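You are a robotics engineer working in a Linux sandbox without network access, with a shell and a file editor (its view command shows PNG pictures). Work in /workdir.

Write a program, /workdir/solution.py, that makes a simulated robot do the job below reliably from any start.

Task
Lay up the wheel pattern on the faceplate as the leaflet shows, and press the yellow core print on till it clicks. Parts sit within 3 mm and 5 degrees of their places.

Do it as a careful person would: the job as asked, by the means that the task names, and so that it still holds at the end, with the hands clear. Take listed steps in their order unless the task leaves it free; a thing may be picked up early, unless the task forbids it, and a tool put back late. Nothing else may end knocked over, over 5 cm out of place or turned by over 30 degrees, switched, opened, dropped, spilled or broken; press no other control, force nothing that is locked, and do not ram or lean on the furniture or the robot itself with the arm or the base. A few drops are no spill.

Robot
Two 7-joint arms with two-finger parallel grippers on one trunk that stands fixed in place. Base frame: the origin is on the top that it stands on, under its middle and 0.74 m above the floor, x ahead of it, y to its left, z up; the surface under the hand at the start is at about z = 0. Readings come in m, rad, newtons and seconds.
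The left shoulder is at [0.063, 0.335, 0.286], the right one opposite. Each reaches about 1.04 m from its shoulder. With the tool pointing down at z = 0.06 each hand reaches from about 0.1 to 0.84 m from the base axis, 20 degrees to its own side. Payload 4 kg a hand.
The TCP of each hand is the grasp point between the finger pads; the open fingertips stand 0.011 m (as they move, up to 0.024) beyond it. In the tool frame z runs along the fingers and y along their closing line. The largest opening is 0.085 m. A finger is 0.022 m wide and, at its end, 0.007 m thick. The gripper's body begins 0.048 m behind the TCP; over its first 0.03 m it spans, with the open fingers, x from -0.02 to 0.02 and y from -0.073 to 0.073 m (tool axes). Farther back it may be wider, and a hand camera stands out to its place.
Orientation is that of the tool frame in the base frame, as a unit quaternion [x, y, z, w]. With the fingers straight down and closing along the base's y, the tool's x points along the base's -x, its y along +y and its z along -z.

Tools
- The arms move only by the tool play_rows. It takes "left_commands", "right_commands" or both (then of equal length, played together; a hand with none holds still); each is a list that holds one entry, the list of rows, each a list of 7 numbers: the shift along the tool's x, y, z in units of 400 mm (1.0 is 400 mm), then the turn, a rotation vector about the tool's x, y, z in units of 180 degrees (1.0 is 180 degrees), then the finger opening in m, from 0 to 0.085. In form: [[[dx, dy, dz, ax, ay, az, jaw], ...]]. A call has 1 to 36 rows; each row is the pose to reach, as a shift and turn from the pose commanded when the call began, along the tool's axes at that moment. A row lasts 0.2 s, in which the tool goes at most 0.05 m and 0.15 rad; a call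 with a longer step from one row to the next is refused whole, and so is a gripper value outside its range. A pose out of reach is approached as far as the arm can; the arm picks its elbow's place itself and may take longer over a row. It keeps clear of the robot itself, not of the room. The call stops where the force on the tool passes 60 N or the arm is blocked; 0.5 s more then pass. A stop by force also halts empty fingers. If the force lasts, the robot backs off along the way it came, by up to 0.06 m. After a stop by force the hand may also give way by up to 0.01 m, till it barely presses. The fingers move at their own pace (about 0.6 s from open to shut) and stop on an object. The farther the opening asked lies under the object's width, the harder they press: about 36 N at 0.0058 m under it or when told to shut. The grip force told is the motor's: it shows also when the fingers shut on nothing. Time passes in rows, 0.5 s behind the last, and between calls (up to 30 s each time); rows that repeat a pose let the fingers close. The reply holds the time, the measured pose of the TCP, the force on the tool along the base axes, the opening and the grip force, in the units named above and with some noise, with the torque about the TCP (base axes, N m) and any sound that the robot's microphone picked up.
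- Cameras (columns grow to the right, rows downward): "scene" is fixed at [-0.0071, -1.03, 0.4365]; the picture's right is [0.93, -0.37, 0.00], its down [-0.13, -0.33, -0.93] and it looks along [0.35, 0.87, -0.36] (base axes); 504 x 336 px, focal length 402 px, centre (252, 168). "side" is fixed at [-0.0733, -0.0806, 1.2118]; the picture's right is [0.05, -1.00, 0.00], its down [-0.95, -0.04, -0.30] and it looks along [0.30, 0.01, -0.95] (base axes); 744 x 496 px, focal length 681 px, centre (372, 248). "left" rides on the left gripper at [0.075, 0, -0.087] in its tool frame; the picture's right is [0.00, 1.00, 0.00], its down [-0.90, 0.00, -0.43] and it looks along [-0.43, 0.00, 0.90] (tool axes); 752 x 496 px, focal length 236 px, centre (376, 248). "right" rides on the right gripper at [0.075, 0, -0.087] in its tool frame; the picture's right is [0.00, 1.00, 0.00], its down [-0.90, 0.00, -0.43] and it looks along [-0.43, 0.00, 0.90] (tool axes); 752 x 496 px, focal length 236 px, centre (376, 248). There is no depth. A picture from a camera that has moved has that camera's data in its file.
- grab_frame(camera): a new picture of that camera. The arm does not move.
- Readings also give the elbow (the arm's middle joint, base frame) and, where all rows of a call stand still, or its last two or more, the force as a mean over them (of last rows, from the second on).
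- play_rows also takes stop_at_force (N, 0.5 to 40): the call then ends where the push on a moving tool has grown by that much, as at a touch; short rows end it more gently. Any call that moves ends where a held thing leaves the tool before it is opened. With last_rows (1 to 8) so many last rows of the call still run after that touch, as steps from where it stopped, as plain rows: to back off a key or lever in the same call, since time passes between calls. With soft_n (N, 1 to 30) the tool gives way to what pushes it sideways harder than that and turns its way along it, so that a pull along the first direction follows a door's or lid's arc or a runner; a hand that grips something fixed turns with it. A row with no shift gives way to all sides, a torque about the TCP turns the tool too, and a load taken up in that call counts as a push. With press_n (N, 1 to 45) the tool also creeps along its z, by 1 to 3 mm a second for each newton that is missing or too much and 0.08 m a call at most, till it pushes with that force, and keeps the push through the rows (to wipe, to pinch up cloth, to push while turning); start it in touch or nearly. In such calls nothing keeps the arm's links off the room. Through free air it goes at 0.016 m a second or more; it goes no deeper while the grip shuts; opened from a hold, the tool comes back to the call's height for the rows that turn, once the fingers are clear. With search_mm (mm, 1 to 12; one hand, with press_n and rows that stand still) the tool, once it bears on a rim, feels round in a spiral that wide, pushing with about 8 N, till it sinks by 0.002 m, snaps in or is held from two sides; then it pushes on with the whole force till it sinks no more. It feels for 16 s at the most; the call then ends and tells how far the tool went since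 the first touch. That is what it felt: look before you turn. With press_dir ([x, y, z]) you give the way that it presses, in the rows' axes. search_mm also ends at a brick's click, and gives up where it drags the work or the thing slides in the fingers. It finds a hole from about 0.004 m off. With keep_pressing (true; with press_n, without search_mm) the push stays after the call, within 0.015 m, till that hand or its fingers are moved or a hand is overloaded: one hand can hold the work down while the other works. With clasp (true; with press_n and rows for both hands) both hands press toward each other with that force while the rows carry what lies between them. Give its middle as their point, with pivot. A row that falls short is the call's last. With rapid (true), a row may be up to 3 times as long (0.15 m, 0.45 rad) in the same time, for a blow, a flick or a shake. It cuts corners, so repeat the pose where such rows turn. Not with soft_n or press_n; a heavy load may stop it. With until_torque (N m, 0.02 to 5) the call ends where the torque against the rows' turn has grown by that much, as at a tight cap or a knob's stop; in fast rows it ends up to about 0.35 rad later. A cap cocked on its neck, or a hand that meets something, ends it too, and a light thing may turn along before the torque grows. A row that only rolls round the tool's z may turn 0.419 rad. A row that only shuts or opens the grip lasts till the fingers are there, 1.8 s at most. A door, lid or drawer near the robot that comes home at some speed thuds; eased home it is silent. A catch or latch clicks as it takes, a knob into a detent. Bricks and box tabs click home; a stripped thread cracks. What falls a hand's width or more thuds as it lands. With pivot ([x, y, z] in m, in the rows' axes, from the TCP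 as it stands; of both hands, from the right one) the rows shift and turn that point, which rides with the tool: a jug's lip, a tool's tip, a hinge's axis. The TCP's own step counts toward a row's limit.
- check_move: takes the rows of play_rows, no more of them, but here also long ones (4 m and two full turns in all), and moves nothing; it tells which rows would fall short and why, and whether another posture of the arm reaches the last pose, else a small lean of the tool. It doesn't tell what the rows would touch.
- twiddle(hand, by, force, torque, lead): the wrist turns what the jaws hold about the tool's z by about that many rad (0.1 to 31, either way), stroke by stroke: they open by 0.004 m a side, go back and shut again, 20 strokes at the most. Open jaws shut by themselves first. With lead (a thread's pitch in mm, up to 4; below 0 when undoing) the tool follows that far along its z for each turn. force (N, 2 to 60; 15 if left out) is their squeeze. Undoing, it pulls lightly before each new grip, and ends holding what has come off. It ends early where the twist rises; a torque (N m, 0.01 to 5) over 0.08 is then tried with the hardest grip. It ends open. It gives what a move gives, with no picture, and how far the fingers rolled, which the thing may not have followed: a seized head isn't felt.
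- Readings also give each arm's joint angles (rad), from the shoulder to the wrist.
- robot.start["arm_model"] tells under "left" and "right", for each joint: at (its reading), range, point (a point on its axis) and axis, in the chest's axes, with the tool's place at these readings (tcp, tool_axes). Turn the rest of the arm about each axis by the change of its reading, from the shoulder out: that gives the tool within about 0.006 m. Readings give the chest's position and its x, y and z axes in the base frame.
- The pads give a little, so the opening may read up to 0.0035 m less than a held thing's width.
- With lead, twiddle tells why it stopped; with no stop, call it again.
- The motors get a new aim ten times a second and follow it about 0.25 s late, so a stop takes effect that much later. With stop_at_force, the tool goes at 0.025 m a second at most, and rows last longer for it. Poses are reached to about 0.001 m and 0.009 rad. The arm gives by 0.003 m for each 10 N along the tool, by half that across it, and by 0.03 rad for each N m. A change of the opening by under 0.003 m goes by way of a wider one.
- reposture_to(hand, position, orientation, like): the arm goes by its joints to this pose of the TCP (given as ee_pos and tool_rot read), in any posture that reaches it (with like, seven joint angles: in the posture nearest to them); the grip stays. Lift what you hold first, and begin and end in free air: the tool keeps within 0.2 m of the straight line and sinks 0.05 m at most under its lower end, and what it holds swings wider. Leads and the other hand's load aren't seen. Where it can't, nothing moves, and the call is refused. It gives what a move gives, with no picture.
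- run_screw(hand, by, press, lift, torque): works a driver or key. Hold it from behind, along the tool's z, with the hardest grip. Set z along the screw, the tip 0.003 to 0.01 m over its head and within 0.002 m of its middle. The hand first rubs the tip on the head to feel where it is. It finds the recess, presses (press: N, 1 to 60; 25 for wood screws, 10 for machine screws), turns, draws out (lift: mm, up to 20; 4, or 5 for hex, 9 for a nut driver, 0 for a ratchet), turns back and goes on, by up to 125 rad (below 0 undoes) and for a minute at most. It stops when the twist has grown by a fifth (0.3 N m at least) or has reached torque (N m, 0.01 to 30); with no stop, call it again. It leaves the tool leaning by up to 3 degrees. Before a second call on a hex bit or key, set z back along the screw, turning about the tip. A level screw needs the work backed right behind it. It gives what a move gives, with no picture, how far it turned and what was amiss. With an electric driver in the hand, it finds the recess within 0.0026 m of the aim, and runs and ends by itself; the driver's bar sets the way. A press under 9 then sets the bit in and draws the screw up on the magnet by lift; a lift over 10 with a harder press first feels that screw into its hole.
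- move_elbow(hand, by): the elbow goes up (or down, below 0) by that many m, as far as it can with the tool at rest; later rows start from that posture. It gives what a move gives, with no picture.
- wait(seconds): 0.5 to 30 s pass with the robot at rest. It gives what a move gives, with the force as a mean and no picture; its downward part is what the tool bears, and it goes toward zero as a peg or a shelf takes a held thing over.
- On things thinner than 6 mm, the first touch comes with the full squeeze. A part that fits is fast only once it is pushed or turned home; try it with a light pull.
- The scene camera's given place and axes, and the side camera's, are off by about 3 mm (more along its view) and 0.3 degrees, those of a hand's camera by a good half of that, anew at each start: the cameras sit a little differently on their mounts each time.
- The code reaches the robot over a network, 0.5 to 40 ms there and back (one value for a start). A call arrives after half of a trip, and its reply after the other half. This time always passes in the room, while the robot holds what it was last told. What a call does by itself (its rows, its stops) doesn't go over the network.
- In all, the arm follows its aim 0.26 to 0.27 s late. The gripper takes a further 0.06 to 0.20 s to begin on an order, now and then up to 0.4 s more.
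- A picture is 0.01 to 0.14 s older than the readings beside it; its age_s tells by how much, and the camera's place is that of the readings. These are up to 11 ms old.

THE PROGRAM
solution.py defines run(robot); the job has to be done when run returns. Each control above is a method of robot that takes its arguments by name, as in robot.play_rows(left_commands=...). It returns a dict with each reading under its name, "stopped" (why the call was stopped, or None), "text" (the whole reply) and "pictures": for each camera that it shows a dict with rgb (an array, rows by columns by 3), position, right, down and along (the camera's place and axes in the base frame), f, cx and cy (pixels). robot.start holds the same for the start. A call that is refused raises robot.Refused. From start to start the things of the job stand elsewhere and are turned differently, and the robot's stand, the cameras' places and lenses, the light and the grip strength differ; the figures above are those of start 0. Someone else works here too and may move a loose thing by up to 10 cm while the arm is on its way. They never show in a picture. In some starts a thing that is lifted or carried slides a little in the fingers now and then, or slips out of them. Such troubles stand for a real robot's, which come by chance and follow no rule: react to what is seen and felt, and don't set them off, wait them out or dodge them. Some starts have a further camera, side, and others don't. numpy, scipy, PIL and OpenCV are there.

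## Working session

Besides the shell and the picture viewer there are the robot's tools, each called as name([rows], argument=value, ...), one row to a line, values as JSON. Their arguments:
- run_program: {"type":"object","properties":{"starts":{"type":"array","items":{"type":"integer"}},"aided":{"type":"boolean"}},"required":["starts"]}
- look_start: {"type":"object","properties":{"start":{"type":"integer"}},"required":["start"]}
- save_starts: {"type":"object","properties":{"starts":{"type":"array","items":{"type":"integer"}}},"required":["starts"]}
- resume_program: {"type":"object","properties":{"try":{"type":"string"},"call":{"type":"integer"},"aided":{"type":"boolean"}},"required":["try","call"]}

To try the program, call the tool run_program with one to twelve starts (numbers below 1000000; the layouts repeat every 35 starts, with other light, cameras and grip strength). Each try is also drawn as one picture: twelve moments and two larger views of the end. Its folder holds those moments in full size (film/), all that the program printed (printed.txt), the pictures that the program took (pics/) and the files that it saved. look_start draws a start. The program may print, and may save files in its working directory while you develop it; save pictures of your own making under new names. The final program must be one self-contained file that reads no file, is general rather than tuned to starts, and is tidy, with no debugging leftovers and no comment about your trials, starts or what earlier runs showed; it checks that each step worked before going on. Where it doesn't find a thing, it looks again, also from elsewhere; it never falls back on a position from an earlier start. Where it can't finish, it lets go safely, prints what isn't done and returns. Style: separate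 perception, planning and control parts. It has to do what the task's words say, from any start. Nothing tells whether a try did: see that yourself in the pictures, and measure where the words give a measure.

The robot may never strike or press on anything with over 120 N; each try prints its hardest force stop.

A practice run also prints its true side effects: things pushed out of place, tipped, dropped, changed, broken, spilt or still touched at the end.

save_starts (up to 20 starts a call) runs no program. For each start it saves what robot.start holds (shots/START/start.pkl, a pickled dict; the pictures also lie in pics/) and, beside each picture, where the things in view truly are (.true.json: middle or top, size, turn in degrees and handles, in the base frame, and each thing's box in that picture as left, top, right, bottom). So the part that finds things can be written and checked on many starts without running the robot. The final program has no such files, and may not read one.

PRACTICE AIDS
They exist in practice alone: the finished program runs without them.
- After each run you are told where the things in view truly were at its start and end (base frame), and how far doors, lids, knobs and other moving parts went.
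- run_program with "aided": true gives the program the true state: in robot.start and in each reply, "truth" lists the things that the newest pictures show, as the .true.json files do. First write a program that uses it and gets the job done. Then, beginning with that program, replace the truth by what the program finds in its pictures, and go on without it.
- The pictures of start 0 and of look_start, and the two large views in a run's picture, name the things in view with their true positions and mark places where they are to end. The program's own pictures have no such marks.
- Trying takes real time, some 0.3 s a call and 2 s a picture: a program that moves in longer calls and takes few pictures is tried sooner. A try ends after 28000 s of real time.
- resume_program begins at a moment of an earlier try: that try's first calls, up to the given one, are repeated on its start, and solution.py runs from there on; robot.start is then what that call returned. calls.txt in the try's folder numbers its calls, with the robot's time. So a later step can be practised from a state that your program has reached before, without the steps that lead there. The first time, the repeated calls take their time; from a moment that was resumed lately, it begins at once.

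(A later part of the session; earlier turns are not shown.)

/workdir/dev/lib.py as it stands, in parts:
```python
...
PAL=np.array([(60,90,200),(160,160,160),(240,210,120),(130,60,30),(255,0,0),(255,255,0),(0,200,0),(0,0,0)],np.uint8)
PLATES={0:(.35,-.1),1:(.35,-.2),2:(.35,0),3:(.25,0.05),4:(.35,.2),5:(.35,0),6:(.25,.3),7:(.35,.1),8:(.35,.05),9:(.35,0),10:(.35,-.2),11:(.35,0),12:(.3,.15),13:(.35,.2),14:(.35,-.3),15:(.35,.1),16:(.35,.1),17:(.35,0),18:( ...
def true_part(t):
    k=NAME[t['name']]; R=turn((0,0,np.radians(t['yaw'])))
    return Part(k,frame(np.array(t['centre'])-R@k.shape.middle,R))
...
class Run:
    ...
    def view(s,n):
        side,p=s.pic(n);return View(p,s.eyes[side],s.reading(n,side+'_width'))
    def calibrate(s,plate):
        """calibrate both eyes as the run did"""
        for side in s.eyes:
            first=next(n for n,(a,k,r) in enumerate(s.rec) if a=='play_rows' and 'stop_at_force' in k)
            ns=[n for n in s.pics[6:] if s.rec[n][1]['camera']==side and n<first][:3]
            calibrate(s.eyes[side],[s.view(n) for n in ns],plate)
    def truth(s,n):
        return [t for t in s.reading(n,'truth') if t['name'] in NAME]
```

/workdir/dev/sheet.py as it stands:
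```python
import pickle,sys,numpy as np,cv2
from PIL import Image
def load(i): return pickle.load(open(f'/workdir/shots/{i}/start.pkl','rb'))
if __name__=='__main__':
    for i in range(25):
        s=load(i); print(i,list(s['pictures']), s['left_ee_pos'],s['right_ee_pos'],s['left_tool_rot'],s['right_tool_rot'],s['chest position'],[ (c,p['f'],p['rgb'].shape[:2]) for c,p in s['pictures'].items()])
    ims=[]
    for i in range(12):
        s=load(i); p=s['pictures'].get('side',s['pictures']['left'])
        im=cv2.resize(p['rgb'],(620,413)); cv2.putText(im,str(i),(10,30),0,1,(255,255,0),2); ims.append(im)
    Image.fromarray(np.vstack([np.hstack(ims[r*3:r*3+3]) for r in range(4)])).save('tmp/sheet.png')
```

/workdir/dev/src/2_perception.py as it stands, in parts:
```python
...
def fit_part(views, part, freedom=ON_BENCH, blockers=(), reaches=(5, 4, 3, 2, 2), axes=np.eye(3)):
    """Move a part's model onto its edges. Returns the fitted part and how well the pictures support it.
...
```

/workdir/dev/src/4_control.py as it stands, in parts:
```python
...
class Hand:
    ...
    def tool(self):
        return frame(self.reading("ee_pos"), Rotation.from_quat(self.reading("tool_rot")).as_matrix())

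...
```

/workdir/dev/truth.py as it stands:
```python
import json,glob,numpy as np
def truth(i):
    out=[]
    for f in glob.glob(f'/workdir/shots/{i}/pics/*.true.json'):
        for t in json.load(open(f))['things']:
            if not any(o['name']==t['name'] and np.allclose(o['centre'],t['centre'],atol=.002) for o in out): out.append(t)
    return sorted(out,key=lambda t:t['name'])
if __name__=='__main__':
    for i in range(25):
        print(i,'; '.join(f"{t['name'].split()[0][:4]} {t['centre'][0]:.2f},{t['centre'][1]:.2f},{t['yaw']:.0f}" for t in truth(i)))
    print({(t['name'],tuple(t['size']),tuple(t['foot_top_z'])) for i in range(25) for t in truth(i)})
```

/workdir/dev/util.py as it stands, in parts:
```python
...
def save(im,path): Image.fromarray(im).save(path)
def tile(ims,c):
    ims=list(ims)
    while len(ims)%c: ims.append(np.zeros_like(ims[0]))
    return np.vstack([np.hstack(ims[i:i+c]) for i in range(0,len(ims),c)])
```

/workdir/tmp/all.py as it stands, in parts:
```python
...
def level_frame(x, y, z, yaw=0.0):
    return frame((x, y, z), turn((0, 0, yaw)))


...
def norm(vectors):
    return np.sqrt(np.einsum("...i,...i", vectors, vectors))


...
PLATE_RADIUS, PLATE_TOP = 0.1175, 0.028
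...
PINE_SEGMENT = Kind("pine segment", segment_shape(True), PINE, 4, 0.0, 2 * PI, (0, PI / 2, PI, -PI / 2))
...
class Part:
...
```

run_program(starts=[35,36,37,38,39,40], aided=true)

```text
start 35: the program ran to its end; ended at 732 s after 452 calls; force stops 0; side effects: none; picture: runs/014_start35/film.png
truly, at the start (base frame, m): notched pine segment middle [0.193, 0.179, 0.012], turned -75.0 degrees; mahogany segment middle [0.255, -0.328, 0.012], turned 2.0 degrees; notched pine segment middle [0.331, 0.108, 0.012], turned 0.0 degrees; mahogany segment middle [0.381, -0.299, 0.012], turned 23.0 degrees; notched pine segment middle [0.407, 0.128, 0.012], turned 1.0 degrees; mahogany segment middle [0.495, -0.299, 0.012], turned 180.0 degrees; notched pine segment middle [0.498, 0.083, 0.012], turned -1.0 degrees; mahogany segment middle [0.248, -0.493, 0.012], turned 127.0 degrees; spoke cross middle [0.377, 0.399, 0.006], turned 123.0 degrees; low hub middle [0.365, -0.421, 0.006], turned 18.0 degrees; tall hub middle [0.222, -0.165, 0.012], turned 19.0 degrees; core print middle [0.468, -0.45, 0.014], turned -71.0 degrees; leaflet middle [0.659, -0.1, 0.133], turned -90.0 degrees
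truly, at the end (base frame, m): notched pine segment middle [0.35, -0.023, 0.04], turned 90.0 degrees; mahogany segment middle [0.255, -0.328, 0.012], turned 2.0 degrees; notched pine segment middle [0.362, -0.119, 0.053], turned -39.0 degrees; mahogany segment middle [0.381, -0.299, 0.012], turned 23.0 degrees; notched pine segment middle [0.427, -0.1, 0.04], turned 0.0 degrees; mahogany segment middle [0.495, -0.299, 0.012], turned 180.0 degrees; notched pine segment middle [0.273, -0.1, 0.04], turned -180.0 degrees; mahogany segment middle [0.248, -0.493, 0.012], turned 127.0 degrees; spoke cross middle [0.377, 0.399, 0.006], turned 123.0 degrees; low hub middle [0.35, -0.1, 0.034], turned 2.0 degrees; tall hub middle [0.222, -0.165, 0.012], turned 19.0 degrees; core print middle [0.468, -0.45, 0.014], turned -71.0 degrees
Not done: the pine segment could not be gripped and laid. Still to lay: 1 x pine segment, 1 x spoke cross, 4 x mahogany segment, 1 x tall hub, 1 x core print.

start 36: the program ran to its end; ended at 746 s after 457 calls; force stops 0; side effects: none; picture: runs/014_start36/film.png
truly, at the start (base frame, m): notched pine segment middle [0.268, 0.022, 0.012], turned -17.0 degrees; mahogany segment middle [0.092, -0.508, 0.012], turned 147.0 degrees; notched pine segment middle [0.113, -0.086, 0.012], turned -167.0 degrees; mahogany segment middle [0.29, -0.384, 0.012], turned 31.0 degrees; notched pine segment middle [0.395, 0.026, 0.012], turned 175.0 degrees; mahogany segment middle [0.44, -0.703, 0.012], turned 136.0 degrees; notched pine segment middle [0.499, -0.039, 0.012], turned -1.0 degrees; mahogany segment middle [0.507, -0.433, 0.012], turned -7.0 degrees; spoke cross middle [0.431, 0.285, 0.006], turned -151.0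 degrees; low hub middle [0.497, -0.267, 0.006], turned -41.0 degrees; tall hub middle [0.311, -0.5, 0.012], turned 87.0 degrees; core print middle [0.311, -0.56, 0.014], turned 110.0 degrees; leaflet middle [0.659, -0.196, 0.133], turned -90.0 degrees
truly, at the end (base frame, m): notched pine segment middle [0.35, -0.277, 0.04], turned -90.0 degrees; mahogany segment middle [0.092, -0.508, 0.012], turned 147.0 degrees; notched pine segment middle [0.296, -0.209, 0.066], turned 140.0 degrees; mahogany segment middle [0.29, -0.384, 0.012], turned 31.0 degrees; notched pine segment middle [0.427, -0.2, 0.04], turned 0.0 degrees; mahogany segment middle [0.44, -0.703, 0.012], turned 136.0 degrees; notched pine segment middle [0.35, -0.123, 0.04], turned 90.0 degrees; mahogany segment middle [0.507, -0.433, 0.012], turned -7.0 degrees; spoke cross middle [0.431, 0.285, 0.006], turned -151.0 degrees; low hub middle [0.351, -0.2, 0.034], turned 178.0 degrees; tall hub middle [0.311, -0.5, 0.012], turned 87.0 degrees; core print middle [0.311, -0.56, 0.014], turned 110.0 degrees; flange clip middle [0.35, 0.98, 0.022], turned -90.0 degrees
Not done: the pine segment could not be gripped and laid. Still to lay: 1 x pine segment, 1 x spoke cross, 4 x mahogany segment, 1 x tall hub, 1 x core print.

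start 37: the program ran to its end; ended at 1181 s after 556 calls; force stops 0; side effects: none; picture: runs/014_start37/film.png
truly, at the start (base frame, m): notched pine segment middle [0.272, 0.204, 0.012], turned -21.0 degrees; mahogany segment middle [0.222, -0.092, 0.012], turned 5.0 degrees; notched pine segment middle [0.498, 0.073, 0.012], turned -8.0 degrees; mahogany segment middle [0.343, -0.201, 0.012], turned -32.0 degrees; notched pine segment middle [0.41, 0.211, 0.012], turned 4.0 degrees; mahogany segment middle [0.48, -0.385, 0.012], turned -3.0 degrees; notched pine segment middle [0.593, 0.321, 0.012], turned -52.0 degrees; mahogany segment middle [0.541, -0.241, 0.012], turned -98.0 degrees; spoke cross middle [0.251, 0.431, 0.006], turned -59.0 degrees; low hub middle [0.234, -0.357, 0.006], turned -85.0 degrees; tall hub middle [0.214, -0.21, 0.012], turned -168.0 degrees; core print middle [0.474, -0.089, 0.014], turned 44.0 degrees; leaflet middle [0.663, 0.023, 0.133], turned -90.0 degrees; mahogany plank middle [0.7, -0.512, 0.039], turned -92.0 degrees; mahogany plank middle [0.7, -0.52, 0.013], turned -87.0 degrees
truly, at the end (base frame, m): notched pine segment middle [0.35, -0.077, 0.04], turned -90.0 degrees; mahogany segment middle [0.405, 0.054, 0.064], turned 45.0 degrees; notched pine segment middle [0.426, -0.001, 0.04], turned 0.0 degrees; mahogany segment middle [0.404, -0.055, 0.064], turned -45.0 degrees; notched pine segment middle [0.351, 0.077, 0.04], turned 90.0 degrees; mahogany segment middle [0.295, 0.054, 0.064], turned 135.0 degrees; notched pine segment middle [0.273, 0.0, 0.04], turned 180.0 degrees; mahogany segment middle [0.296, -0.055, 0.064], turned -135.0 degrees; spoke cross middle [0.35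, 0.0, 0.046], turned -90.0 degrees; low hub middle [0.351, 0.0, 0.034], turned -69.0 degrees; tall hub middle [0.316, -0.031, 0.053], turned 127.0 degrees; core print middle [0.474, -0.089, 0.014], turned 44.0 degrees
Not done: the tall hub could not be gripped and laid. Still to lay: 1 x tall hub, 1 x core print.

start 38: the program ran to its end; ended at 1778 s after 684 calls; force stops 0; side effects: none; picture: runs/014_start38/film.png
truly, at the start (base frame, m): notched pine segment middle [0.054, 0.155, 0.012], turned 156.0 degrees; mahogany segment middle [0.389, -0.421, 0.012], turned 128.0 degrees; notched pine segment middle [0.192, 0.308, 0.012], turned -6.0 degrees; mahogany segment middle [0.204, -0.181, 0.012], turned -166.0 degrees; notched pine segment middle [0.37, 0.306, 0.012], turned 31.0 degrees; mahogany segment middle [0.297, -0.139, 0.012], turned -2.0 degrees; notched pine segment middle [0.386, 0.122, 0.012], turned 177.0 degrees; mahogany segment middle [0.402, -0.179, 0.012], turned 2.0 degrees; spoke cross middle [0.436, 0.542, 0.006], turned -83.0 degrees; low hub middle [0.094, -0.228, 0.006], turned 174.0 degrees; tall hub middle [0.131, -0.058, 0.012], turned -160.0 degrees; core print middle [0.283, -0.314, 0.014], turned -41.0 degrees; leaflet middle [0.555, 0.039, 0.133], turned -90.0 degrees; mahogany plank middle [0.6, -0.462, 0.039], turned -92.0 degrees; mahogany plank middle [0.6, -0.47, 0.013], turned -87.0 degrees
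truly, at the end (base frame, m): notched pine segment middle [0.25, 0.127, 0.04], turned 90.0 degrees; mahogany segment middle [0.389, -0.421, 0.012], turned 128.0 degrees; notched pine segment middle [0.248, 0.01, 0.056], turned -147.0 degrees; mahogany segment middle [0.204, -0.181, 0.012], turned -166.0 degrees; notched pine segment middle [0.327, 0.05, 0.04], turned 0.0 degrees; mahogany segment middle [0.297, -0.139, 0.012], turned -2.0 degrees; notched pine segment middle [0.173, 0.05, 0.04], turned -180.0 degrees; mahogany segment middle [0.402, -0.179, 0.012], turned 2.0 degrees; spoke cross middle [0.436, 0.542, 0.006], turned -83.0 degrees; low hub middle [0.249, 0.05, 0.034], turned -147.0 degrees; tall hub middle [0.131, -0.058, 0.012], turned -160.0 degrees; core print middle [0.283, -0.314, 0.014], turned -41.0 degrees
Not done: no pine segment is to be seen. Still to lay: 1 x pine segment, 1 x spoke cross, 4 x mahogany segment, 1 x tall hub, 1 x core print.

start 39: the program ran to its end; ended at 1512 s after 800 calls; force stops 0; side effects: none; picture: runs/014_start39/film.png
truly, at the start (base frame, m): notched pine segment middle [0.201, 0.344, 0.012], turned -17.0 degrees; mahogany segment middle [0.147, 0.002, 0.012], turned 3.0 degrees; notched pine segment middle [0.314, 0.419, 0.012], turned -168.0 degrees; mahogany segment middle [0.278, -0.045, 0.012], turned -8.0 degrees; notched pine segment middle [0.413, 0.406, 0.012], turned 4.0 degrees; mahogany segment middle [0.393, -0.006, 0.012], turned -23.0 degrees; notched pine segment middle [0.598, 0.475, 0.012], turned -124.0 degrees; mahogany segment middle [0.549, -0.104, 0.012], turned -90.0 degrees; spoke cross middle [0.263, 0.648, 0.006], turned -115.0 degrees;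 low hub middle [0.128, -0.194, 0.006], turned 71.0 degrees; tall hub middle [0.396, -0.261, 0.012], turned 87.0 degrees; core print middle [0.571, -0.17, 0.014], turned -2.0 degrees; leaflet middle [0.637, 0.176, 0.133], turned -97.0 degrees
truly, at the end (base frame, m): notched pine segment middle [0.273, 0.2, 0.04], turned -180.0 degrees; mahogany segment middle [0.147, 0.002, 0.012], turned 3.0 degrees; notched pine segment middle [0.35, 0.276, 0.04], turned 90.0 degrees; mahogany segment middle [0.278, -0.045, 0.012], turned -8.0 degrees; notched pine segment middle [0.35, 0.124, 0.04], turned -90.0 degrees; mahogany segment middle [0.393, -0.006, 0.012], turned -23.0 degrees; notched pine segment middle [0.426, 0.2, 0.04], turned 0.0 degrees; mahogany segment middle [0.549, -0.104, 0.012], turned -90.0 degrees; spoke cross middle [0.39, -0.159, 0.006], turned -120.0 degrees; low hub middle [0.35, 0.2, 0.034], turned 76.0 degrees; tall hub middle [0.396, -0.261, 0.012], turned 87.0 degrees; core print middle [0.571, -0.17, 0.014], turned -2.0 degrees
Not done: the spoke cross could not be gripped and laid. Still to lay: 1 x spoke cross, 4 x mahogany segment, 1 x tall hub, 1 x core print.

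start 40: the program ran to its end; ended at 1584 s after 842 calls; force stops 0; side effects: none; picture: runs/014_start40/film.png
truly, at the start (base frame, m): notched pine segment middle [0.164, 0.212, 0.012], turned -9.0 degrees; mahogany segment middle [0.215, -0.331, 0.012], turned 90.0 degrees; notched pine segment middle [0.48, -0.084, 0.012], turned 177.0 degrees; mahogany segment middle [0.188, 0.029, 0.012], turned -158.0 degrees; notched pine segment middle [0.38, 0.189, 0.012], turned -9.0 degrees; mahogany segment middle [0.549, -0.361, 0.012], turned -77.0 degrees; notched pine segment middle [0.478, 0.116, 0.012], turned -6.0 degrees; mahogany segment middle [0.209, -0.47, 0.012], turned 98.0 degrees; spoke cross middle [0.26, 0.487, 0.006], turned -59.0 degrees; low hub middle [0.385, -0.136, 0.006], turned -93.0 degrees; tall hub middle [0.345, -0.351, 0.012], turned -17.0 degrees; core print middle [0.078, -0.141, 0.014], turned -48.0 degrees; leaflet middle [0.659, 0.0, 0.133], turned -90.0 degrees
truly, at the end (base frame, m): notched pine segment middle [0.426, -0.001, 0.04], turned 0.0 degrees; mahogany segment middle [0.215, -0.331, 0.012], turned 90.0 degrees; notched pine segment middle [0.35, 0.076, 0.04], turned 90.0 degrees; mahogany segment middle [0.188, 0.029, 0.012], turned -158.0 degrees; notched pine segment middle [0.349, -0.076, 0.04], turned -90.0 degrees; mahogany segment middle [0.549, -0.361, 0.012], turned -77.0 degrees; notched pine segment middle [0.273, 0.0, 0.04], turned 180.0 degrees; mahogany segment middle [0.209, -0.47, 0.012], turned 98.0 degrees; spoke cross middle [0.311, -0.196, 0.006], turned -150.0 degrees; low hub middle [0.351, 0.0, 0.034], turned -93.0 degrees; tall hub middle [0.345, -0.351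, 0.012], turned -17.0 degrees; core print middle [0.078, -0.141, 0.014], turned -48.0 degrees
Not done: the spoke cross could not be gripped and laid. Still to lay: 1 x spoke cross, 4 x mahogany segment, 1 x tall hub, 1 x core print.
```

```bash
cd /workdir; python dev/events.py 014 | cut -c1-210 | awk '{k=$0; gsub(/^ *[0-9]+ /,"",k); gsub(/\[[0-9.]+s\]/,"",k); key=substr(k,1,42); c[key]++; if (/^==/) delete c; if (c[key]<=2 || /INJECT/) print}' | head -130
```

```text
== 014_start35 calls 452 t 731.9 searches 0 Not done: the pine segment could not be gripped and laid. Still to lay: 1 x pine segment, 1 x spoke cross, 4 x mahogany segment, 1 x tall hub, 1 x core print.
   49 low hub 49 play r 5  t 107.8 [0.3663, -0.4208, 0.0744] w 0.0332 F [-0.3, 0.1, 0.1] stopped in row 5 : the held thing left the tool; the commanded pose is now the measured one
   62 low hub find_stray_part [1.9s] (([ 0.37 , -0.412]), 3, ('low  0.364,-0.419,-137', 'support', 0.98))
   62 low hub search [4.1s] ('low hub', 'low  0.364,-0.418,-0')
   76 low hub INJECT low hub at [ 0.373 -0.147  0.143] from plate 0.052 -> [([0.372, -0.149, 0.034], 7.0, 0)]
   89 low hub find_stray_part [1.7s] (([ 0.376, -0.148]), 3, ('low  0.373,-0.148,0', 'support', 1.0))
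   89 low hub search [3.5s] ('low hub', 'low  0.373,-0.148,0')
   102 low hub find_held_part [0.1s] [-1.3  0.4 -4.8 -0.  -1.5 -0. ]
   107 low hub thread [0.0s] (True, 'height', 3.4, 'off', ([ 0.3, -0.3,  3.4, -0.3,  0. , -0.1]))
   147 pine seg INJECT pine segment at [ 0.371 -0.107  0.136] from plate 0.022 -> [([0.362, -0.119, 0.053], -39.0, 25)]
   160 pine seg find_stray_part [3.7s] (([ 0.359, -0.114]), 3, ('pine 0.362,-0.119,-39 z0.053 tilt25', 'support', 0.98))
   160 pine seg search [5.2s] ('pine segment', 'pine 0.499,0.083,-1; pine 0.190,0.178,-78; pine 0.362,-0.119,-39 z0.053 tilt25')
   198 pine seg INJECT pine segment at [0.338 0.049 0.138] from plate 0.15 -> [([0.316, 0.074, 0.012], -104.0, 180)]
   211 pine seg find_stray_part [3.4s] (([0.32 , 0.082]), 3, ('pine 0.316,0.074,-104', 'support', 0.95))
   211 pine seg search [4.8s] ('pine segment', 'pine 0.362,-0.119,-39 z0.053 tilt25; pine 0.316,0.074,-104')
   234 pine seg choose [0.6s] ('pine segment', None, None)
   246 pine seg find_stray_part [3.7s] (([ 0.36, -0.12]), 3, ('pine 0.362,-0.119,-39 z0.053 tilt25', 'support', 0.98))
   246 pine seg choose [0.8s] ('pine segment', None, None)
   258 pine seg find_stray_part [3.4s] (([ 0.361, -0.117]), 3, ('pine 0.362,-0.119,-39 z0.053 tilt25', 'support', 0.98))
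   270 pine seg find_stray_part [3.6s] (([ 0.361, -0.119]), 3, ('pine 0.362,-0.119,-39 z0.053 tilt25', 'support', 0.99))
   294 pine seg find_stray_part [3.3s] (([ 0.36 , -0.119]), 3, ('pine 0.362,-0.119,-39 z0.053 tilt25', 'support', 0.98))
   306 pine seg find_stray_part [3.4s] (([ 0.359, -0.122]), 3, ('pine 0.362,-0.119,-39 z0.053 tilt25', 'support', 0.98))
   342 pine seg find_stray_part [3.4s] (([ 0.36 , -0.117]), 3, ('pine 0.362,-0.119,-39 z0.053 tilt25', 'support', 0.97))
   354 pine seg find_stray_part [3.3s] (([ 0.359, -0.117]), 3, ('pine 0.362,-0.119,-39 z0.053 tilt25', 'support', 0.98))
   366 pine seg find_stray_part [3.3s] (([ 0.36 , -0.122]), 3, ('pine 0.362,-0.119,-39 z0.053 tilt25', 'support', 0.98))
== 014_start36 calls 457 t 745.7 searches 0 Not done: the pine segment could not be gripped and laid. Still to lay: 1 x pine segment, 1 x spoke cross, 4 x mahogany segment, 1 x tall hub, 1 x core print.
   54 low hub INJECT low hub at [ 0.413 -0.219  0.143] from plate 0.065 -> [([0.407, -0.211, 0.034], 144.0, 180)]
   61 low hub pick_up [0.8s] False
   76 low hub find_stray_part [1.8s] (([ 0.422, -0.176]), 3, ('low  0.408,-0.211,-137', 'support', 1.0))
   76 low hub search [4.0s] ('low hub', 'low  0.408,-0.211,-137')
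   112 pine seg INJECT pine segment at [ 0.357 -0.053  0.135] from plate 0.148 -> [([0.342, -0.038, 0.038], -21.0, 2)]
   125 pine seg find_stray_part [5.1s] (([ 0.332, -0.027]), 3, ('pine 0.342,-0.038,-21 z0.039 tilt2', 'support', 0.98))
   125 pine seg search [6.4s] ('pine segment', 'pine 0.114,-0.085,-167; pine 0.396,0.026,175; pine 0.342,-0.038,-21 z0.039 tilt2; pine 0.500,-0.039,-1')
   160 pine seg INJECT pine segment at [ 0.356 -0.102  0.136] from plate 0.098 -> [([0.378, 0.013, 0.012], -56.0, 180)]
   173 pine seg find_stray_part [3.7s] (([0.374, 0.014]), 3, ('pine 0.379,0.013,-56', 'support', 0.94))
   173 pine seg search [5.1s] ('pine segment', 'pine 0.500,-0.040,-1; pine 0.113,-0.085,-167; pine 0.379,0.013,-56')
   237 pine seg INJECT pine segment at [ 0.265 -0.201  0.124] from plate 0.086 -> [([0.296, -0.209, 0.066], 140.0, 58)]
   250 pine seg find_stray_part [3.4s] (([ 0.306, -0.205]), 3, ('pine 0.297,-0.210,140 z0.066 tilt59', 'support', 0.95))
   250 pine seg choose [0.4s] ('pine segment', None, None)
   262 pine seg find_stray_part [3.7s] (([ 0.298, -0.205]), 3, ('pine 0.297,-0.210,141 z0.066 tilt59', 'support', 0.96))
   262 pine seg choose [0.4s] ('pine segment', None, None)
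   274 pine seg find_stray_part [3.6s] (([ 0.298, -0.205]), 3, ('pine 0.297,-0.210,141 z0.066 tilt59', 'support', 0.97))
== 014_start37 calls 556 t 1181.0 searches 0 Not done: the tall hub could not be gripped and laid. Still to lay: 1 x tall hub, 1 x core print.
   55 low hub INJECT low hub at [ 0.293 -0.266  0.075] from plate 0.272 -> [([0.285, -0.28, 0.006], -78.0, 0)]
   68 low hub find_stray_part [1.8s] (([ 0.292, -0.274]), 3, ('low  0.286,-0.281,0', 'support', 0.94))
   68 low hub search [4.0s] ('low hub', 'low  0.286,-0.282,0')
   178 pine seg find_held_part [0.0s] [ 0.4  0.4  4.4  0.1 -0.6 -0.5]
   186 pine seg thread [0.1s] (False, 'height', 4.9, 'off', ([-0.6,  0.6,  4.9, -0.6,  0.1, -0.2]))
   191 pine seg find_held_part [0.1s] [-0.5 -0.   5.2  0.2 -0.8  0.2]
   215 spoke cr INJECT spoke cross at [0.393 0.178 0.133] from plate 0.183 -> [([0.392, 0.191, 0.006], -80.0, 0)]
   228 spoke cr find_stray_part [4.7s] (([0.399, 0.193]), 3, ('spok 0.392,0.190,-81', 'support', 0.94))
   228 spoke cr search [5.9s] ('spoke cross', 'spok 0.393,0.190,10')
   268 mahogany INJECT mahogany segment at [ 0.365 -0.184  0.115] from plate 0.184 -> [([0.354, -0.181, 0.012], -34.0, 0)]
   281 mahogany find_stray_part [3.7s] (([ 0.354, -0.174]), 3, ('maho 0.354,-0.181,-34', 'support', 0.99))
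   281 mahogany search [5.6s] ('mahogany segment', 'maho 0.542,-0.241,-98; maho 0.222,-0.092,5; maho 0.481,-0.385,-3; maho 0.365,-0.157,-14')
   287 mahogany pick_up [0.7s] False
   300 mahogany find_held_part [0.1s] [-2.2  0.6  5.9  0.3  0.   2.3]
   321 mahogany 321 play r 8  t 552.9 [0.4348, -0.1311, 0.1355] w 0.0448 F [-0.2, 0.5, -0.4]  {'heard': 'thud'}
   323 mahogany INJECT mahogany segment at [ 0.474 -0.165  0.136] from plate 0.206 -> [([0.48, -0.155, 0.012], -109.0, 0)]
   336 mahogany find_stray_part [3.2s] (([ 0.489, -0.145]), 3, ('maho 0.481,-0.155,-109', 'support', 1.0))
   336 mahogany search [4.5s] ('mahogany segment', 'maho 0.222,-0.093,5; maho 0.480,-0.385,-3; maho 0.481,-0.155,-109')
   421 tall hub INJECT tall hub at [ 0.351 -0.001  0.138] from plate 0.001 -> [([0.316, -0.031, 0.053], 127.0, 119)]
   434 tall hub find_stray_part [28.4s] (([ 0.311, -0.027]), 3, ('tall 0.317,-0.032,60 z0.053 tilt62', 'support', 0.8))
   434 tall hub search [29.4s] ('tall hub', 'tall 0.317,-0.032,60 z0.053 tilt62')
   434 tall hub choose [1.6s] ('tall hub', None, None)
   446 tall hub find_stray_part [28.0s] (([ 0.32 , -0.019]), 3, ('tall 0.317,-0.032,77 z0.053 tilt62', 'support', 0.81))
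   446 tall hub search [28.9s] ('tall hub', 'tall 0.317,-0.032,77 z0.053 tilt62')
   446 tall hub choose [1.6s] ('tall hub', None, None)
   458 tall hub find_stray_part [27.2s] (([ 0.32 , -0.019]), 3, ('tall 0.317,-0.032,92 z0.053 tilt62', 'support', 0.83))
   506 tall hub find_stray_part [28.0s] (([ 0.32, -0.02]), 3, ('tall 0.317,-0.032,76 z0.053 tilt62', 'support', 0.8))
   542 tall hub find_stray_part [27.3s] (([ 0.32, -0.02]), 3, ('tall 0.317,-0.032,77 z0.053 tilt62', 'support', 0.82))
== 014_start38 calls 684 t 1778.2 searches 0 Not done: no pine segment is to be seen. Still to lay: 1 x pine segment, 1 x spoke cross, 4 x mahogany segment, 1 x tall hub, 1 x core print.
   45 low hub pick_up [1.3s] False
   64 low hub INJECT low hub at [ 0.238 -0.042  0.135] from plate 0.092 -> [([0.23, -0.052, 0.034], -159.0, 0)]
   77 low hub find_stray_part [1.7s] (([ 0.232, -0.049]), 3, ('low  0.230,-0.052,-0', 'support', 1.0))
   77 low hub search [3.1s] ('low hub', 'low  0.230,-0.052,-0')
   113 pine seg INJECT pine segment at [0.388 0.239 0.077] from plate 0.234 -> [([0.373, 0.251, 0.012], 37.0, 0)]
   126 pine seg find_stray_part [3.7s] (([0.372, 0.257]), 3, ('pine 0.372,0.251,37', 'support', 0.99))
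   126 pine seg search [5.5s] ('pine segment', 'pine 0.054,0.155,156; pine 0.372,0.251,37; pine 0.386,0.120,178; pine 0.188,0.291,-18')
   157 pine seg pick_up [0.7s] False
   171 pine seg INJECT pine segment at [ 0.254 -0.009  0.136] from plate 0.059 -> [([0.245, 0.005, 0.056], -152.0, 90)]
   184 pine seg find_stray_part [29.6s] (([0.242, 0.012]), 3, None)
   197 pine seg find_stray_part [18.4s] (([ 0.386, -0.77 ]), 3, None)
   206 pine seg find_stray_part [18.9s] (([ 0.426, -0.848]), 3, None)
   218 pine seg find_stray_part [19.7s] (([ 0.586, -0.664]), 3, None)
   227 pine seg find_stray_part [18.4s] (([ 0.36 , -0.704]), 3, None)
   239 pine seg find_stray_part [17.5s] (([ 0.466, -0.689]), 3, None)
   265 pine seg find_stray_part [16.6s] (([ 0.336, -0.76 ]), 3, None)
   274 pine seg find_stray_part [18.1s] (([ 0.46, -0.78]), 3, None)
   286 pine seg find_stray_part [30.8s] (([0.218, 0.034]), 3, None)
   299 pine seg find_stray_part [16.5s] (([ 0.086, -0.67 ]), 3, None)
   317 pine seg find_stray_part [3.2s] (([0.062, 0.169]), 3, ('pine 0.053,0.154,156', 'support', 1.0))
   335 pine seg find_stray_part [18.1s] (([ 0.304, -0.738]), 3, None)
   344 pine seg find_stray_part [17.7s] (([ 0.122, -0.89 ]), 3, None)
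   356 pine seg find_stray_part [18.6s] (([ 0.446, -0.66 ]), 3, None)
   365 pine seg find_stray_part [20.1s] (([ 0.498, -0.706]), 3, None)
   377 pine seg find_stray_part [17.7s] (([ 0.262, -0.699]), 3, None)
   391 pine seg find_stray_part [8.7s] (([ 0.284, -0.002]), 3, None)
   403 pine seg find_stray_part [6.9s] (([ 0.226, -0.02 ]), 3, ('pine 0.245,0.005,-149 z0.056 tilt90', 'support', 0.9))
   403 pine seg search [343.8s] ('pine segment', 'pine 0.386,0.120,178; pine 0.245,0.005,-149 z0.056 tilt90; pine 0.054,0.154,156')
   450 pine seg choose [0.4s] ('pine segment', None, None)
   462 pine seg find_stray_part [30.9s] (([0.248, 0.009]), 3, None)
   475 pine seg find_stray_part [18.3s] (([ 0.386, -0.77 ]), 3, None)
   484 pine seg find_stray_part [15.9s] (([ 0.312, -0.854]), 3, None)
   496 pine seg find_stray_part [19.6s] (([ 0.576, -0.666]), 3, None)
   505 pine seg find_stray_part [39.6s] (([0.264, 0.098]), 3, None)
   517 pine seg find_stray_part [19.2s] (([ 0.486, -0.688]), 3, None)
   542 pine seg find_stray_part [18.9s] (([ 0.342, -0.754]), 3, None)
   551 pine seg find_stray_part [17.6s] (([ 0.358, -0.828]), 3, None)
   563 pine seg find_stray_part [16.6s] (([ 0.372, -0.69 ]), 3, None)
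   576 pine seg find_stray_part [14.6s] (([ 0.074, -0.666]), 3, None)
   601 pine seg find_stray_part [16.7s] (([ 0.274, -0.876]), 3, None)
   610 pine seg find_stray_part [15.0s] (([ 0.184, -0.954]), 3, None)
   622 pine seg find_stray_part [17.7s] (([ 0.44 , -0.776]), 3, None)
   631 pine seg find_stray_part [16.8s] (([ 0.298, -0.756]), 3, None)
   643 pine seg find_stray_part [35.2s] (([0.25 , 0.043]), 3, None)
   652 pine seg find_stray_part [16.7s] (([ 0.258, -0.697]), 3, None)
   667 pine seg find_stray_part [9.6s] (([ 0.282, -0.001]), 3, None)
   679 pine seg find_stray_part [10.3s] (([ 0.228, -0.015]), 3, None)
   682 pine seg search [376.2s] ('pine segment', '')
== 014_start39 calls 800 t 1511.7 searches 0 Not done: the spoke cross could not be gripped and laid. Still to lay: 1 x spoke cross, 4 x mahogany segment, 1 x tall hub, 1 x core print.
   44 low hub pick_up [0.5s] False
   61 low hub INJECT low hub at [ 0.278 -0.065  0.074] from plate 0.274 -> [([0.27, -0.077, 0.03], 77.0, 0)]
   74 low hub find_stray_part [1.7s] (([ 0.27 , -0.072]), 3, ('low  0.270,-0.077,-0', 'support', 1.0))
   74 low hub search [3.3s] ('low hub', 'low  0.270,-0.077,-0')
   177 pine seg INJECT pine segment at [0.375 0.29  0.139] from plate 0.093 -> [([0.361, 0.267, 0.062], -166.0, 170)]
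   190 pine seg find_stray_part [3.3s] (([0.351, 0.229]), 3, ('pine 0.361,0.268,-166 z0.063 tilt170', 'support', 0.94))
   190 pine seg search [5.1s] ('pine segment', 'pine 0.361,0.268,-166 z0.063 tilt170')
   190 pine seg choose [0.5s] ('pine segment', None, None)
   202 pine seg find_stray_part [4.0s] (([0.362, 0.23 ]), 3, ('pine 0.361,0.267,-166 z0.063 tilt170', 'support', 0.95))
```

```bash
cd /workdir; python dev/events.py 014_start39 014_start40 | cut -c1-200 | awk '{k=$0; gsub(/^ *[0-9]+ /,"",k); gsub(/\[[0-9.]+s\]/,"",k); key=substr(k,1,30); c[key]++; if (/^==/) delete c; if (c[key]<=3 || /INJECT/) print}' | tail -n +8 | head -60
```

```text
   190 pine seg search [5.1s] ('pine segment', 'pine 0.361,0.268,-166 z0.063 tilt170')
   190 pine seg choose [0.5s] ('pine segment', None, None)
   202 pine seg find_stray_part [4.0s] (([0.362, 0.23 ]), 3, ('pine 0.361,0.267,-166 z0.063 tilt170', 'support', 0.95))
   202 pine seg search [5.6s] ('pine segment', 'pine 0.361,0.267,-166 z0.063 tilt170')
   202 pine seg choose [0.5s] ('pine segment', None, None)
   214 pine seg find_stray_part [3.4s] (([0.364, 0.23 ]), 3, ('pine 0.361,0.268,-166 z0.063 tilt10', 'support', 0.92))
   214 pine seg search [5.2s] ('pine segment', 'pine 0.361,0.268,-166 z0.063 tilt10')
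   258 spoke cr INJECT spoke cross at [0.391 0.304 0.131] from plate 0.112 -> [([0.417, 0.349, 0.034], -90.0, 25)]
   271 spoke cr find_stray_part [4.3s] (([0.417, 0.359]), 3, ('spok 0.417,0.350,-90 z0.034 tilt25', 'support', 0.93))
   271 spoke cr search [5.8s] ('spoke cross', 'spok 0.417,0.350,-90 z0.034 tilt25')
   282 spoke cr pick_up [0.4s] False
   294 spoke cr find_stray_part [4.8s] (([0.412, 0.347]), 3, ('spok 0.416,0.349,-90 z0.034 tilt25', 'support', 0.9))
   294 spoke cr search [6.2s] ('spoke cross', 'spok 0.416,0.349,-90 z0.034 tilt25')
   305 spoke cr pick_up [0.4s] False
   317 spoke cr find_stray_part [13.0s] (([0.409, 0.343]), 3, ('spok 0.413,0.346,175 z0.035 tilt25', 'support', 0.9))
   317 spoke cr search [14.6s] ('spoke cross', 'spok 0.413,0.346,175 z0.035 tilt25')
   338 spoke cr thread [0.1s] (False, 'height', 10.7, 'off', ([ 0.2, -0.5, 10.7,  0. ,  0.7, -0.4]))
   351 spoke cr thread [0.1s] (False, 'height', 10.9, 'off', ([ 0.6, -0.6, 10.9, -0.2,  0.9,  0.2]))
   364 spoke cr thread [0.1s] (False, 'height', 10.6, 'off', ([ 1.2, -0.7, 10.6,  0.5,  1.3,  0. ]))
   366 spoke cr seat [0.9s] False
   371 spoke cr set_down [0.2s] done
   419 spoke cr seat [1.0s] False
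   424 spoke cr set_down [0.2s] done
   478 spoke cr seat [0.9s] False
   483 spoke cr set_down [0.2s] done
   550 spoke cr 550 play r 22  t 996.3 [0.4277, -0.0353, 0.0785] w 0.0359 F [-1.2, 0.3, 0.5] stopped in row 8 : the held thing left the tool; the commanded pose is now the measured one
   563 spoke cr find_stray_part [4.6s] (([ 0.425, -0.048]), 3, ('spok 0.424,-0.050,46', 'support', 0.96))
   616 spoke cr 616 play r 21  t 1118.2 [0.3857, 0.1563, 0.1488] w 0.036 F [1.1, 0.1, -0.8] stopped in row 6 : the held thing left the tool; the commanded pose is now the measured one
   658 spoke cr find_held_part [0.0s] [-0.6  0.2  0.1 -1.1 -3.3  0.3]
== 014_start40 calls 842 t 1584.2 searches 0 Not done: the spoke cross could not be gripped and laid. Still to lay: 1 x spoke cross, 4 x mahogany segment, 1 x tall hub, 1 x core print.
   43 low hub pick_up [0.5s] False
   99 pine seg 99 play r 6  t 178.8 [0.4487, 0.0221, 0.1375] w 0.0447 F [0.4, -0.3, 0.7]  {'heard': 'thud'}
   101 pine seg INJECT pine segment at [0.469 0.067 0.136] from plate 0.136 -> [([0.509, 0.091, 0.012], -143.0, 180)]
   114 pine seg find_stray_part [3.6s] (([0.516, 0.1  ]), 3, ('pine 0.509,0.091,-143', 'support', 0.94))
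   114 pine seg search [5.3s] ('pine segment', 'pine 0.481,-0.084,177; pine 0.164,0.212,-9; pine 0.509,0.091,-143')
   150 pine seg INJECT pine segment at [0.203 0.2   0.077] from plate 0.249 -> [([0.194, 0.198, 0.012], -4.0, 0)]
   163 pine seg find_stray_part [3.3s] (([0.198, 0.204]), 3, ('pine 0.194,0.198,-4', 'support', 1.0))
   163 pine seg search [4.6s] ('pine segment', 'pine 0.481,-0.084,177; pine 0.194,0.198,-4')
   199 pine seg INJECT pine segment at [ 0.464 -0.056  0.138] from plate 0.127 -> [([0.427, 0.0, 0.04], 0.0, 0)]
   212 pine seg find_stray_part [3.7s] (([ 0.515, -0.023]), 3, ('pine 0.507,-0.029,176', 'support', 0.99))
   212 pine seg search [5.1s] ('pine segment', 'pine 0.507,-0.029,176')
   252 spoke cr INJECT spoke cross at [0.327 0.438 0.073] from plate 0.439 -> [([0.318, 0.446, 0.006], -64.0, 0)]
   265 spoke cr find_stray_part [4.7s] (([0.325, 0.451]), 3, ('spok 0.318,0.446,-154', 'support', 0.93))
   265 spoke cr search [5.6s] ('spoke cross', 'spok 0.318,0.446,26')
   285 spoke cr thread [0.0s] (False, 'height', 9.6, 'off', ([ 0.2,  0.4,  9.6,  0. ,  1. , -0.4]))
   297 spoke cr thread [0.1s] (False, 'height', 7.5, 'off', ([ 0.2,  0.9,  7.5, -0.2,  2.7, -0.4]))
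   309 spoke cr thread [0.1s] (False, 'height', 8.1, 'off', ([ 0. ,  0.4,  8.1, -0.1,  2.1, -0.3]))
   311 spoke cr seat [5.7s] False
   316 spoke cr set_down [0.1s] done
   370 spoke cr seat [0.9s] False
   375 spoke cr set_down [0.1s] done
   428 spoke cr seat [1.0s] False
   433 spoke cr set_down [0.1s] done
   518 spoke cr find_held_part [0.0s] [-0.7 -0.3  0.2  1.1 -3.5 -0.3]
   687 spoke cr find_held_part [0.0s] [ 0.9  0.2 -2.  -1.1 -3.4  0.4]
   780 spoke cr pick_up [0.8s] False
   792 spoke cr find_stray_part [4.5s] (([ 0.316, -0.192]), 3, ('spok 0.311,-0.198,121', 'support', 0.98))
   792 spoke cr search [6.0s] ('spoke cross', 'spok 0.311,-0.199,31')
   809 spoke cr find_held_part [0.0s] [-4.2 -0.1  3.9  0.   0.  -0. ]
   821 spoke cr find_held_part [0.1s] [-1.9 -0.2 -0.5  1.2 -4.6  0.1]
```

```bash
cd /workdir; cat > tmp/v5.py <<'EOF'
import sys; sys.path.insert(0,'/workdir/dev')
from lib import *
sh=PINE_SEGMENT.shape
for d in sorted(glob.glob('runs/014_*'))+glob.glob('runs/011_start1[2-7]'):
    i=int(d.split('start')[1])%35; R=Run(d); R.calibrate(level_frame(*PLATES[i],PLATE_TOP)); out=[]
    for n in R.pics[12:]:
        if not(n+2<len(R.rec) and any(R.rec[m][1].get('stop_at_force') in (6,8) for m in (n+1,n+2))): continue
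        v=R.view(n); T=[t for t in R.truth(n) if 'pine' in t['name'] and norm(np.array(t['centre'][:2])-v.tool[:2,3])<.06 and t['centre'][2]<.013]
        if not T: continue
        t=T[0]; p,s=fit_part([v],true_part(t)); q,s2=fit_part([v],Part(p.kind,p.pose@sh.flip))
        out.append(f"{t['tilt']}:{s:.2f}/{s2-s:+.3f}")
    print(d[5:],out)
R=Run('runs/014_start38'); ims=[]
for n in [n for n in R.pics if 184<n<200][:2]:
    v=R.view(n); ims+=[v.rgb.astype(np.uint8)[::2,::2],PAL[v.classes][::2,::2]]
util.save(util.tile(ims,4),'tmp/a.png')
EOF
python tmp/v5.py
```

```text
014_start35 ['0:0.99/-0.035', '0:0.99/-0.035', '0:0.99/-0.030', '0:0.99/-0.028', '180:0.93/+0.068']
014_start36 ['0:0.99/-0.035', '0:0.99/-0.028', '180:0.91/+0.078', '0:0.99/-0.022', '0:1.00/-0.037']
014_start37 ['0:0.99/-0.022', '0:0.98/-0.039', '0:1.00/-0.028', '0:0.97/-0.029']
014_start38 ['0:1.00/-0.021', '0:1.00/-0.022', '0:0.99/-0.030', '0:0.99/-0.040', '0:0.98/-0.045']
014_start39 ['0:0.99/-0.028', '0:0.99/-0.014', '0:0.97/-0.007', '0:1.00/-0.041']
014_start40 ['0:1.00/-0.045', '0:0.99/-0.044', '180:0.91/+0.086', '0:0.96/-0.023', '0:0.98/-0.030', '0:1.00/-0.041', '0:1.00/-0.040']
011_start15 ['0:0.99/-0.036', '0:0.99/-0.030', '0:0.99/-0.029', '0:0.99/-0.028']
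011_start16 ['0:0.99/-0.029', '0:0.99/-0.029', '0:0.99/-0.037', '0:0.97/-0.021']
011_start13 ['0:0.97/-0.043', '0:0.99/-0.037', '0:0.99/-0.044', '0:0.99/-0.027']
011_start14 ['0:0.99/-0.029', '0:0.99/-0.037', '0:0.99/-0.030', '0:1.00/-0.029']
011_start17 ['0:0.97/-0.036', '0:1.00/-0.030', '0:0.98/-0.028', '0:0.99/-0.047']
011_start12 ['0:0.99/-0.022', '0:1.00/-0.064', '0:0.99/-0.043', '0:0.99/-0.037', '0:0.99/-0.029']
```

View /workdir/tmp/a.png

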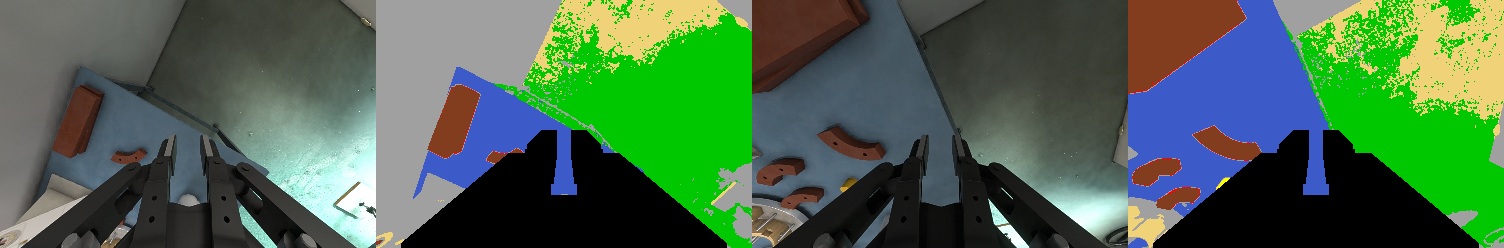

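```bash
cd /workdir; ls; ls dev dev/src tmp | head -120; wc -l dev/src/*
```

```text
dev
pics
runs
shots
solution.py
start0
tmp
dev:
brief.sh
build.py
ed.py
events.py
exp.py
explore_head.py
f.sh
hook.py
inject.py
lib.py
m1.py
m2.py
m3.py
m4.py
m5.py
sheet.py
slides.py
src
t_percept.py
t_plan.py
traces.py
truth.py
util.py

dev/src:
1_base.py
2_perception.py
3_planning.py
4_control.py
5_job.py

tmp:
a.png
all.py
b.png
cal0.pkl
e1.py
notamp.py
p.out
prof.py
s1.py
s2.py
s3.py
sheet.png
src_before_rewrite
t1.py
v1.py
v2.py
v3.py
v4.py
v5.py
  353 dev/src/1_base.py
  630 dev/src/2_perception.py
  293 dev/src/3_planning.py
  183 dev/src/4_control.py
  347 dev/src/5_job.py
 1806 total
```

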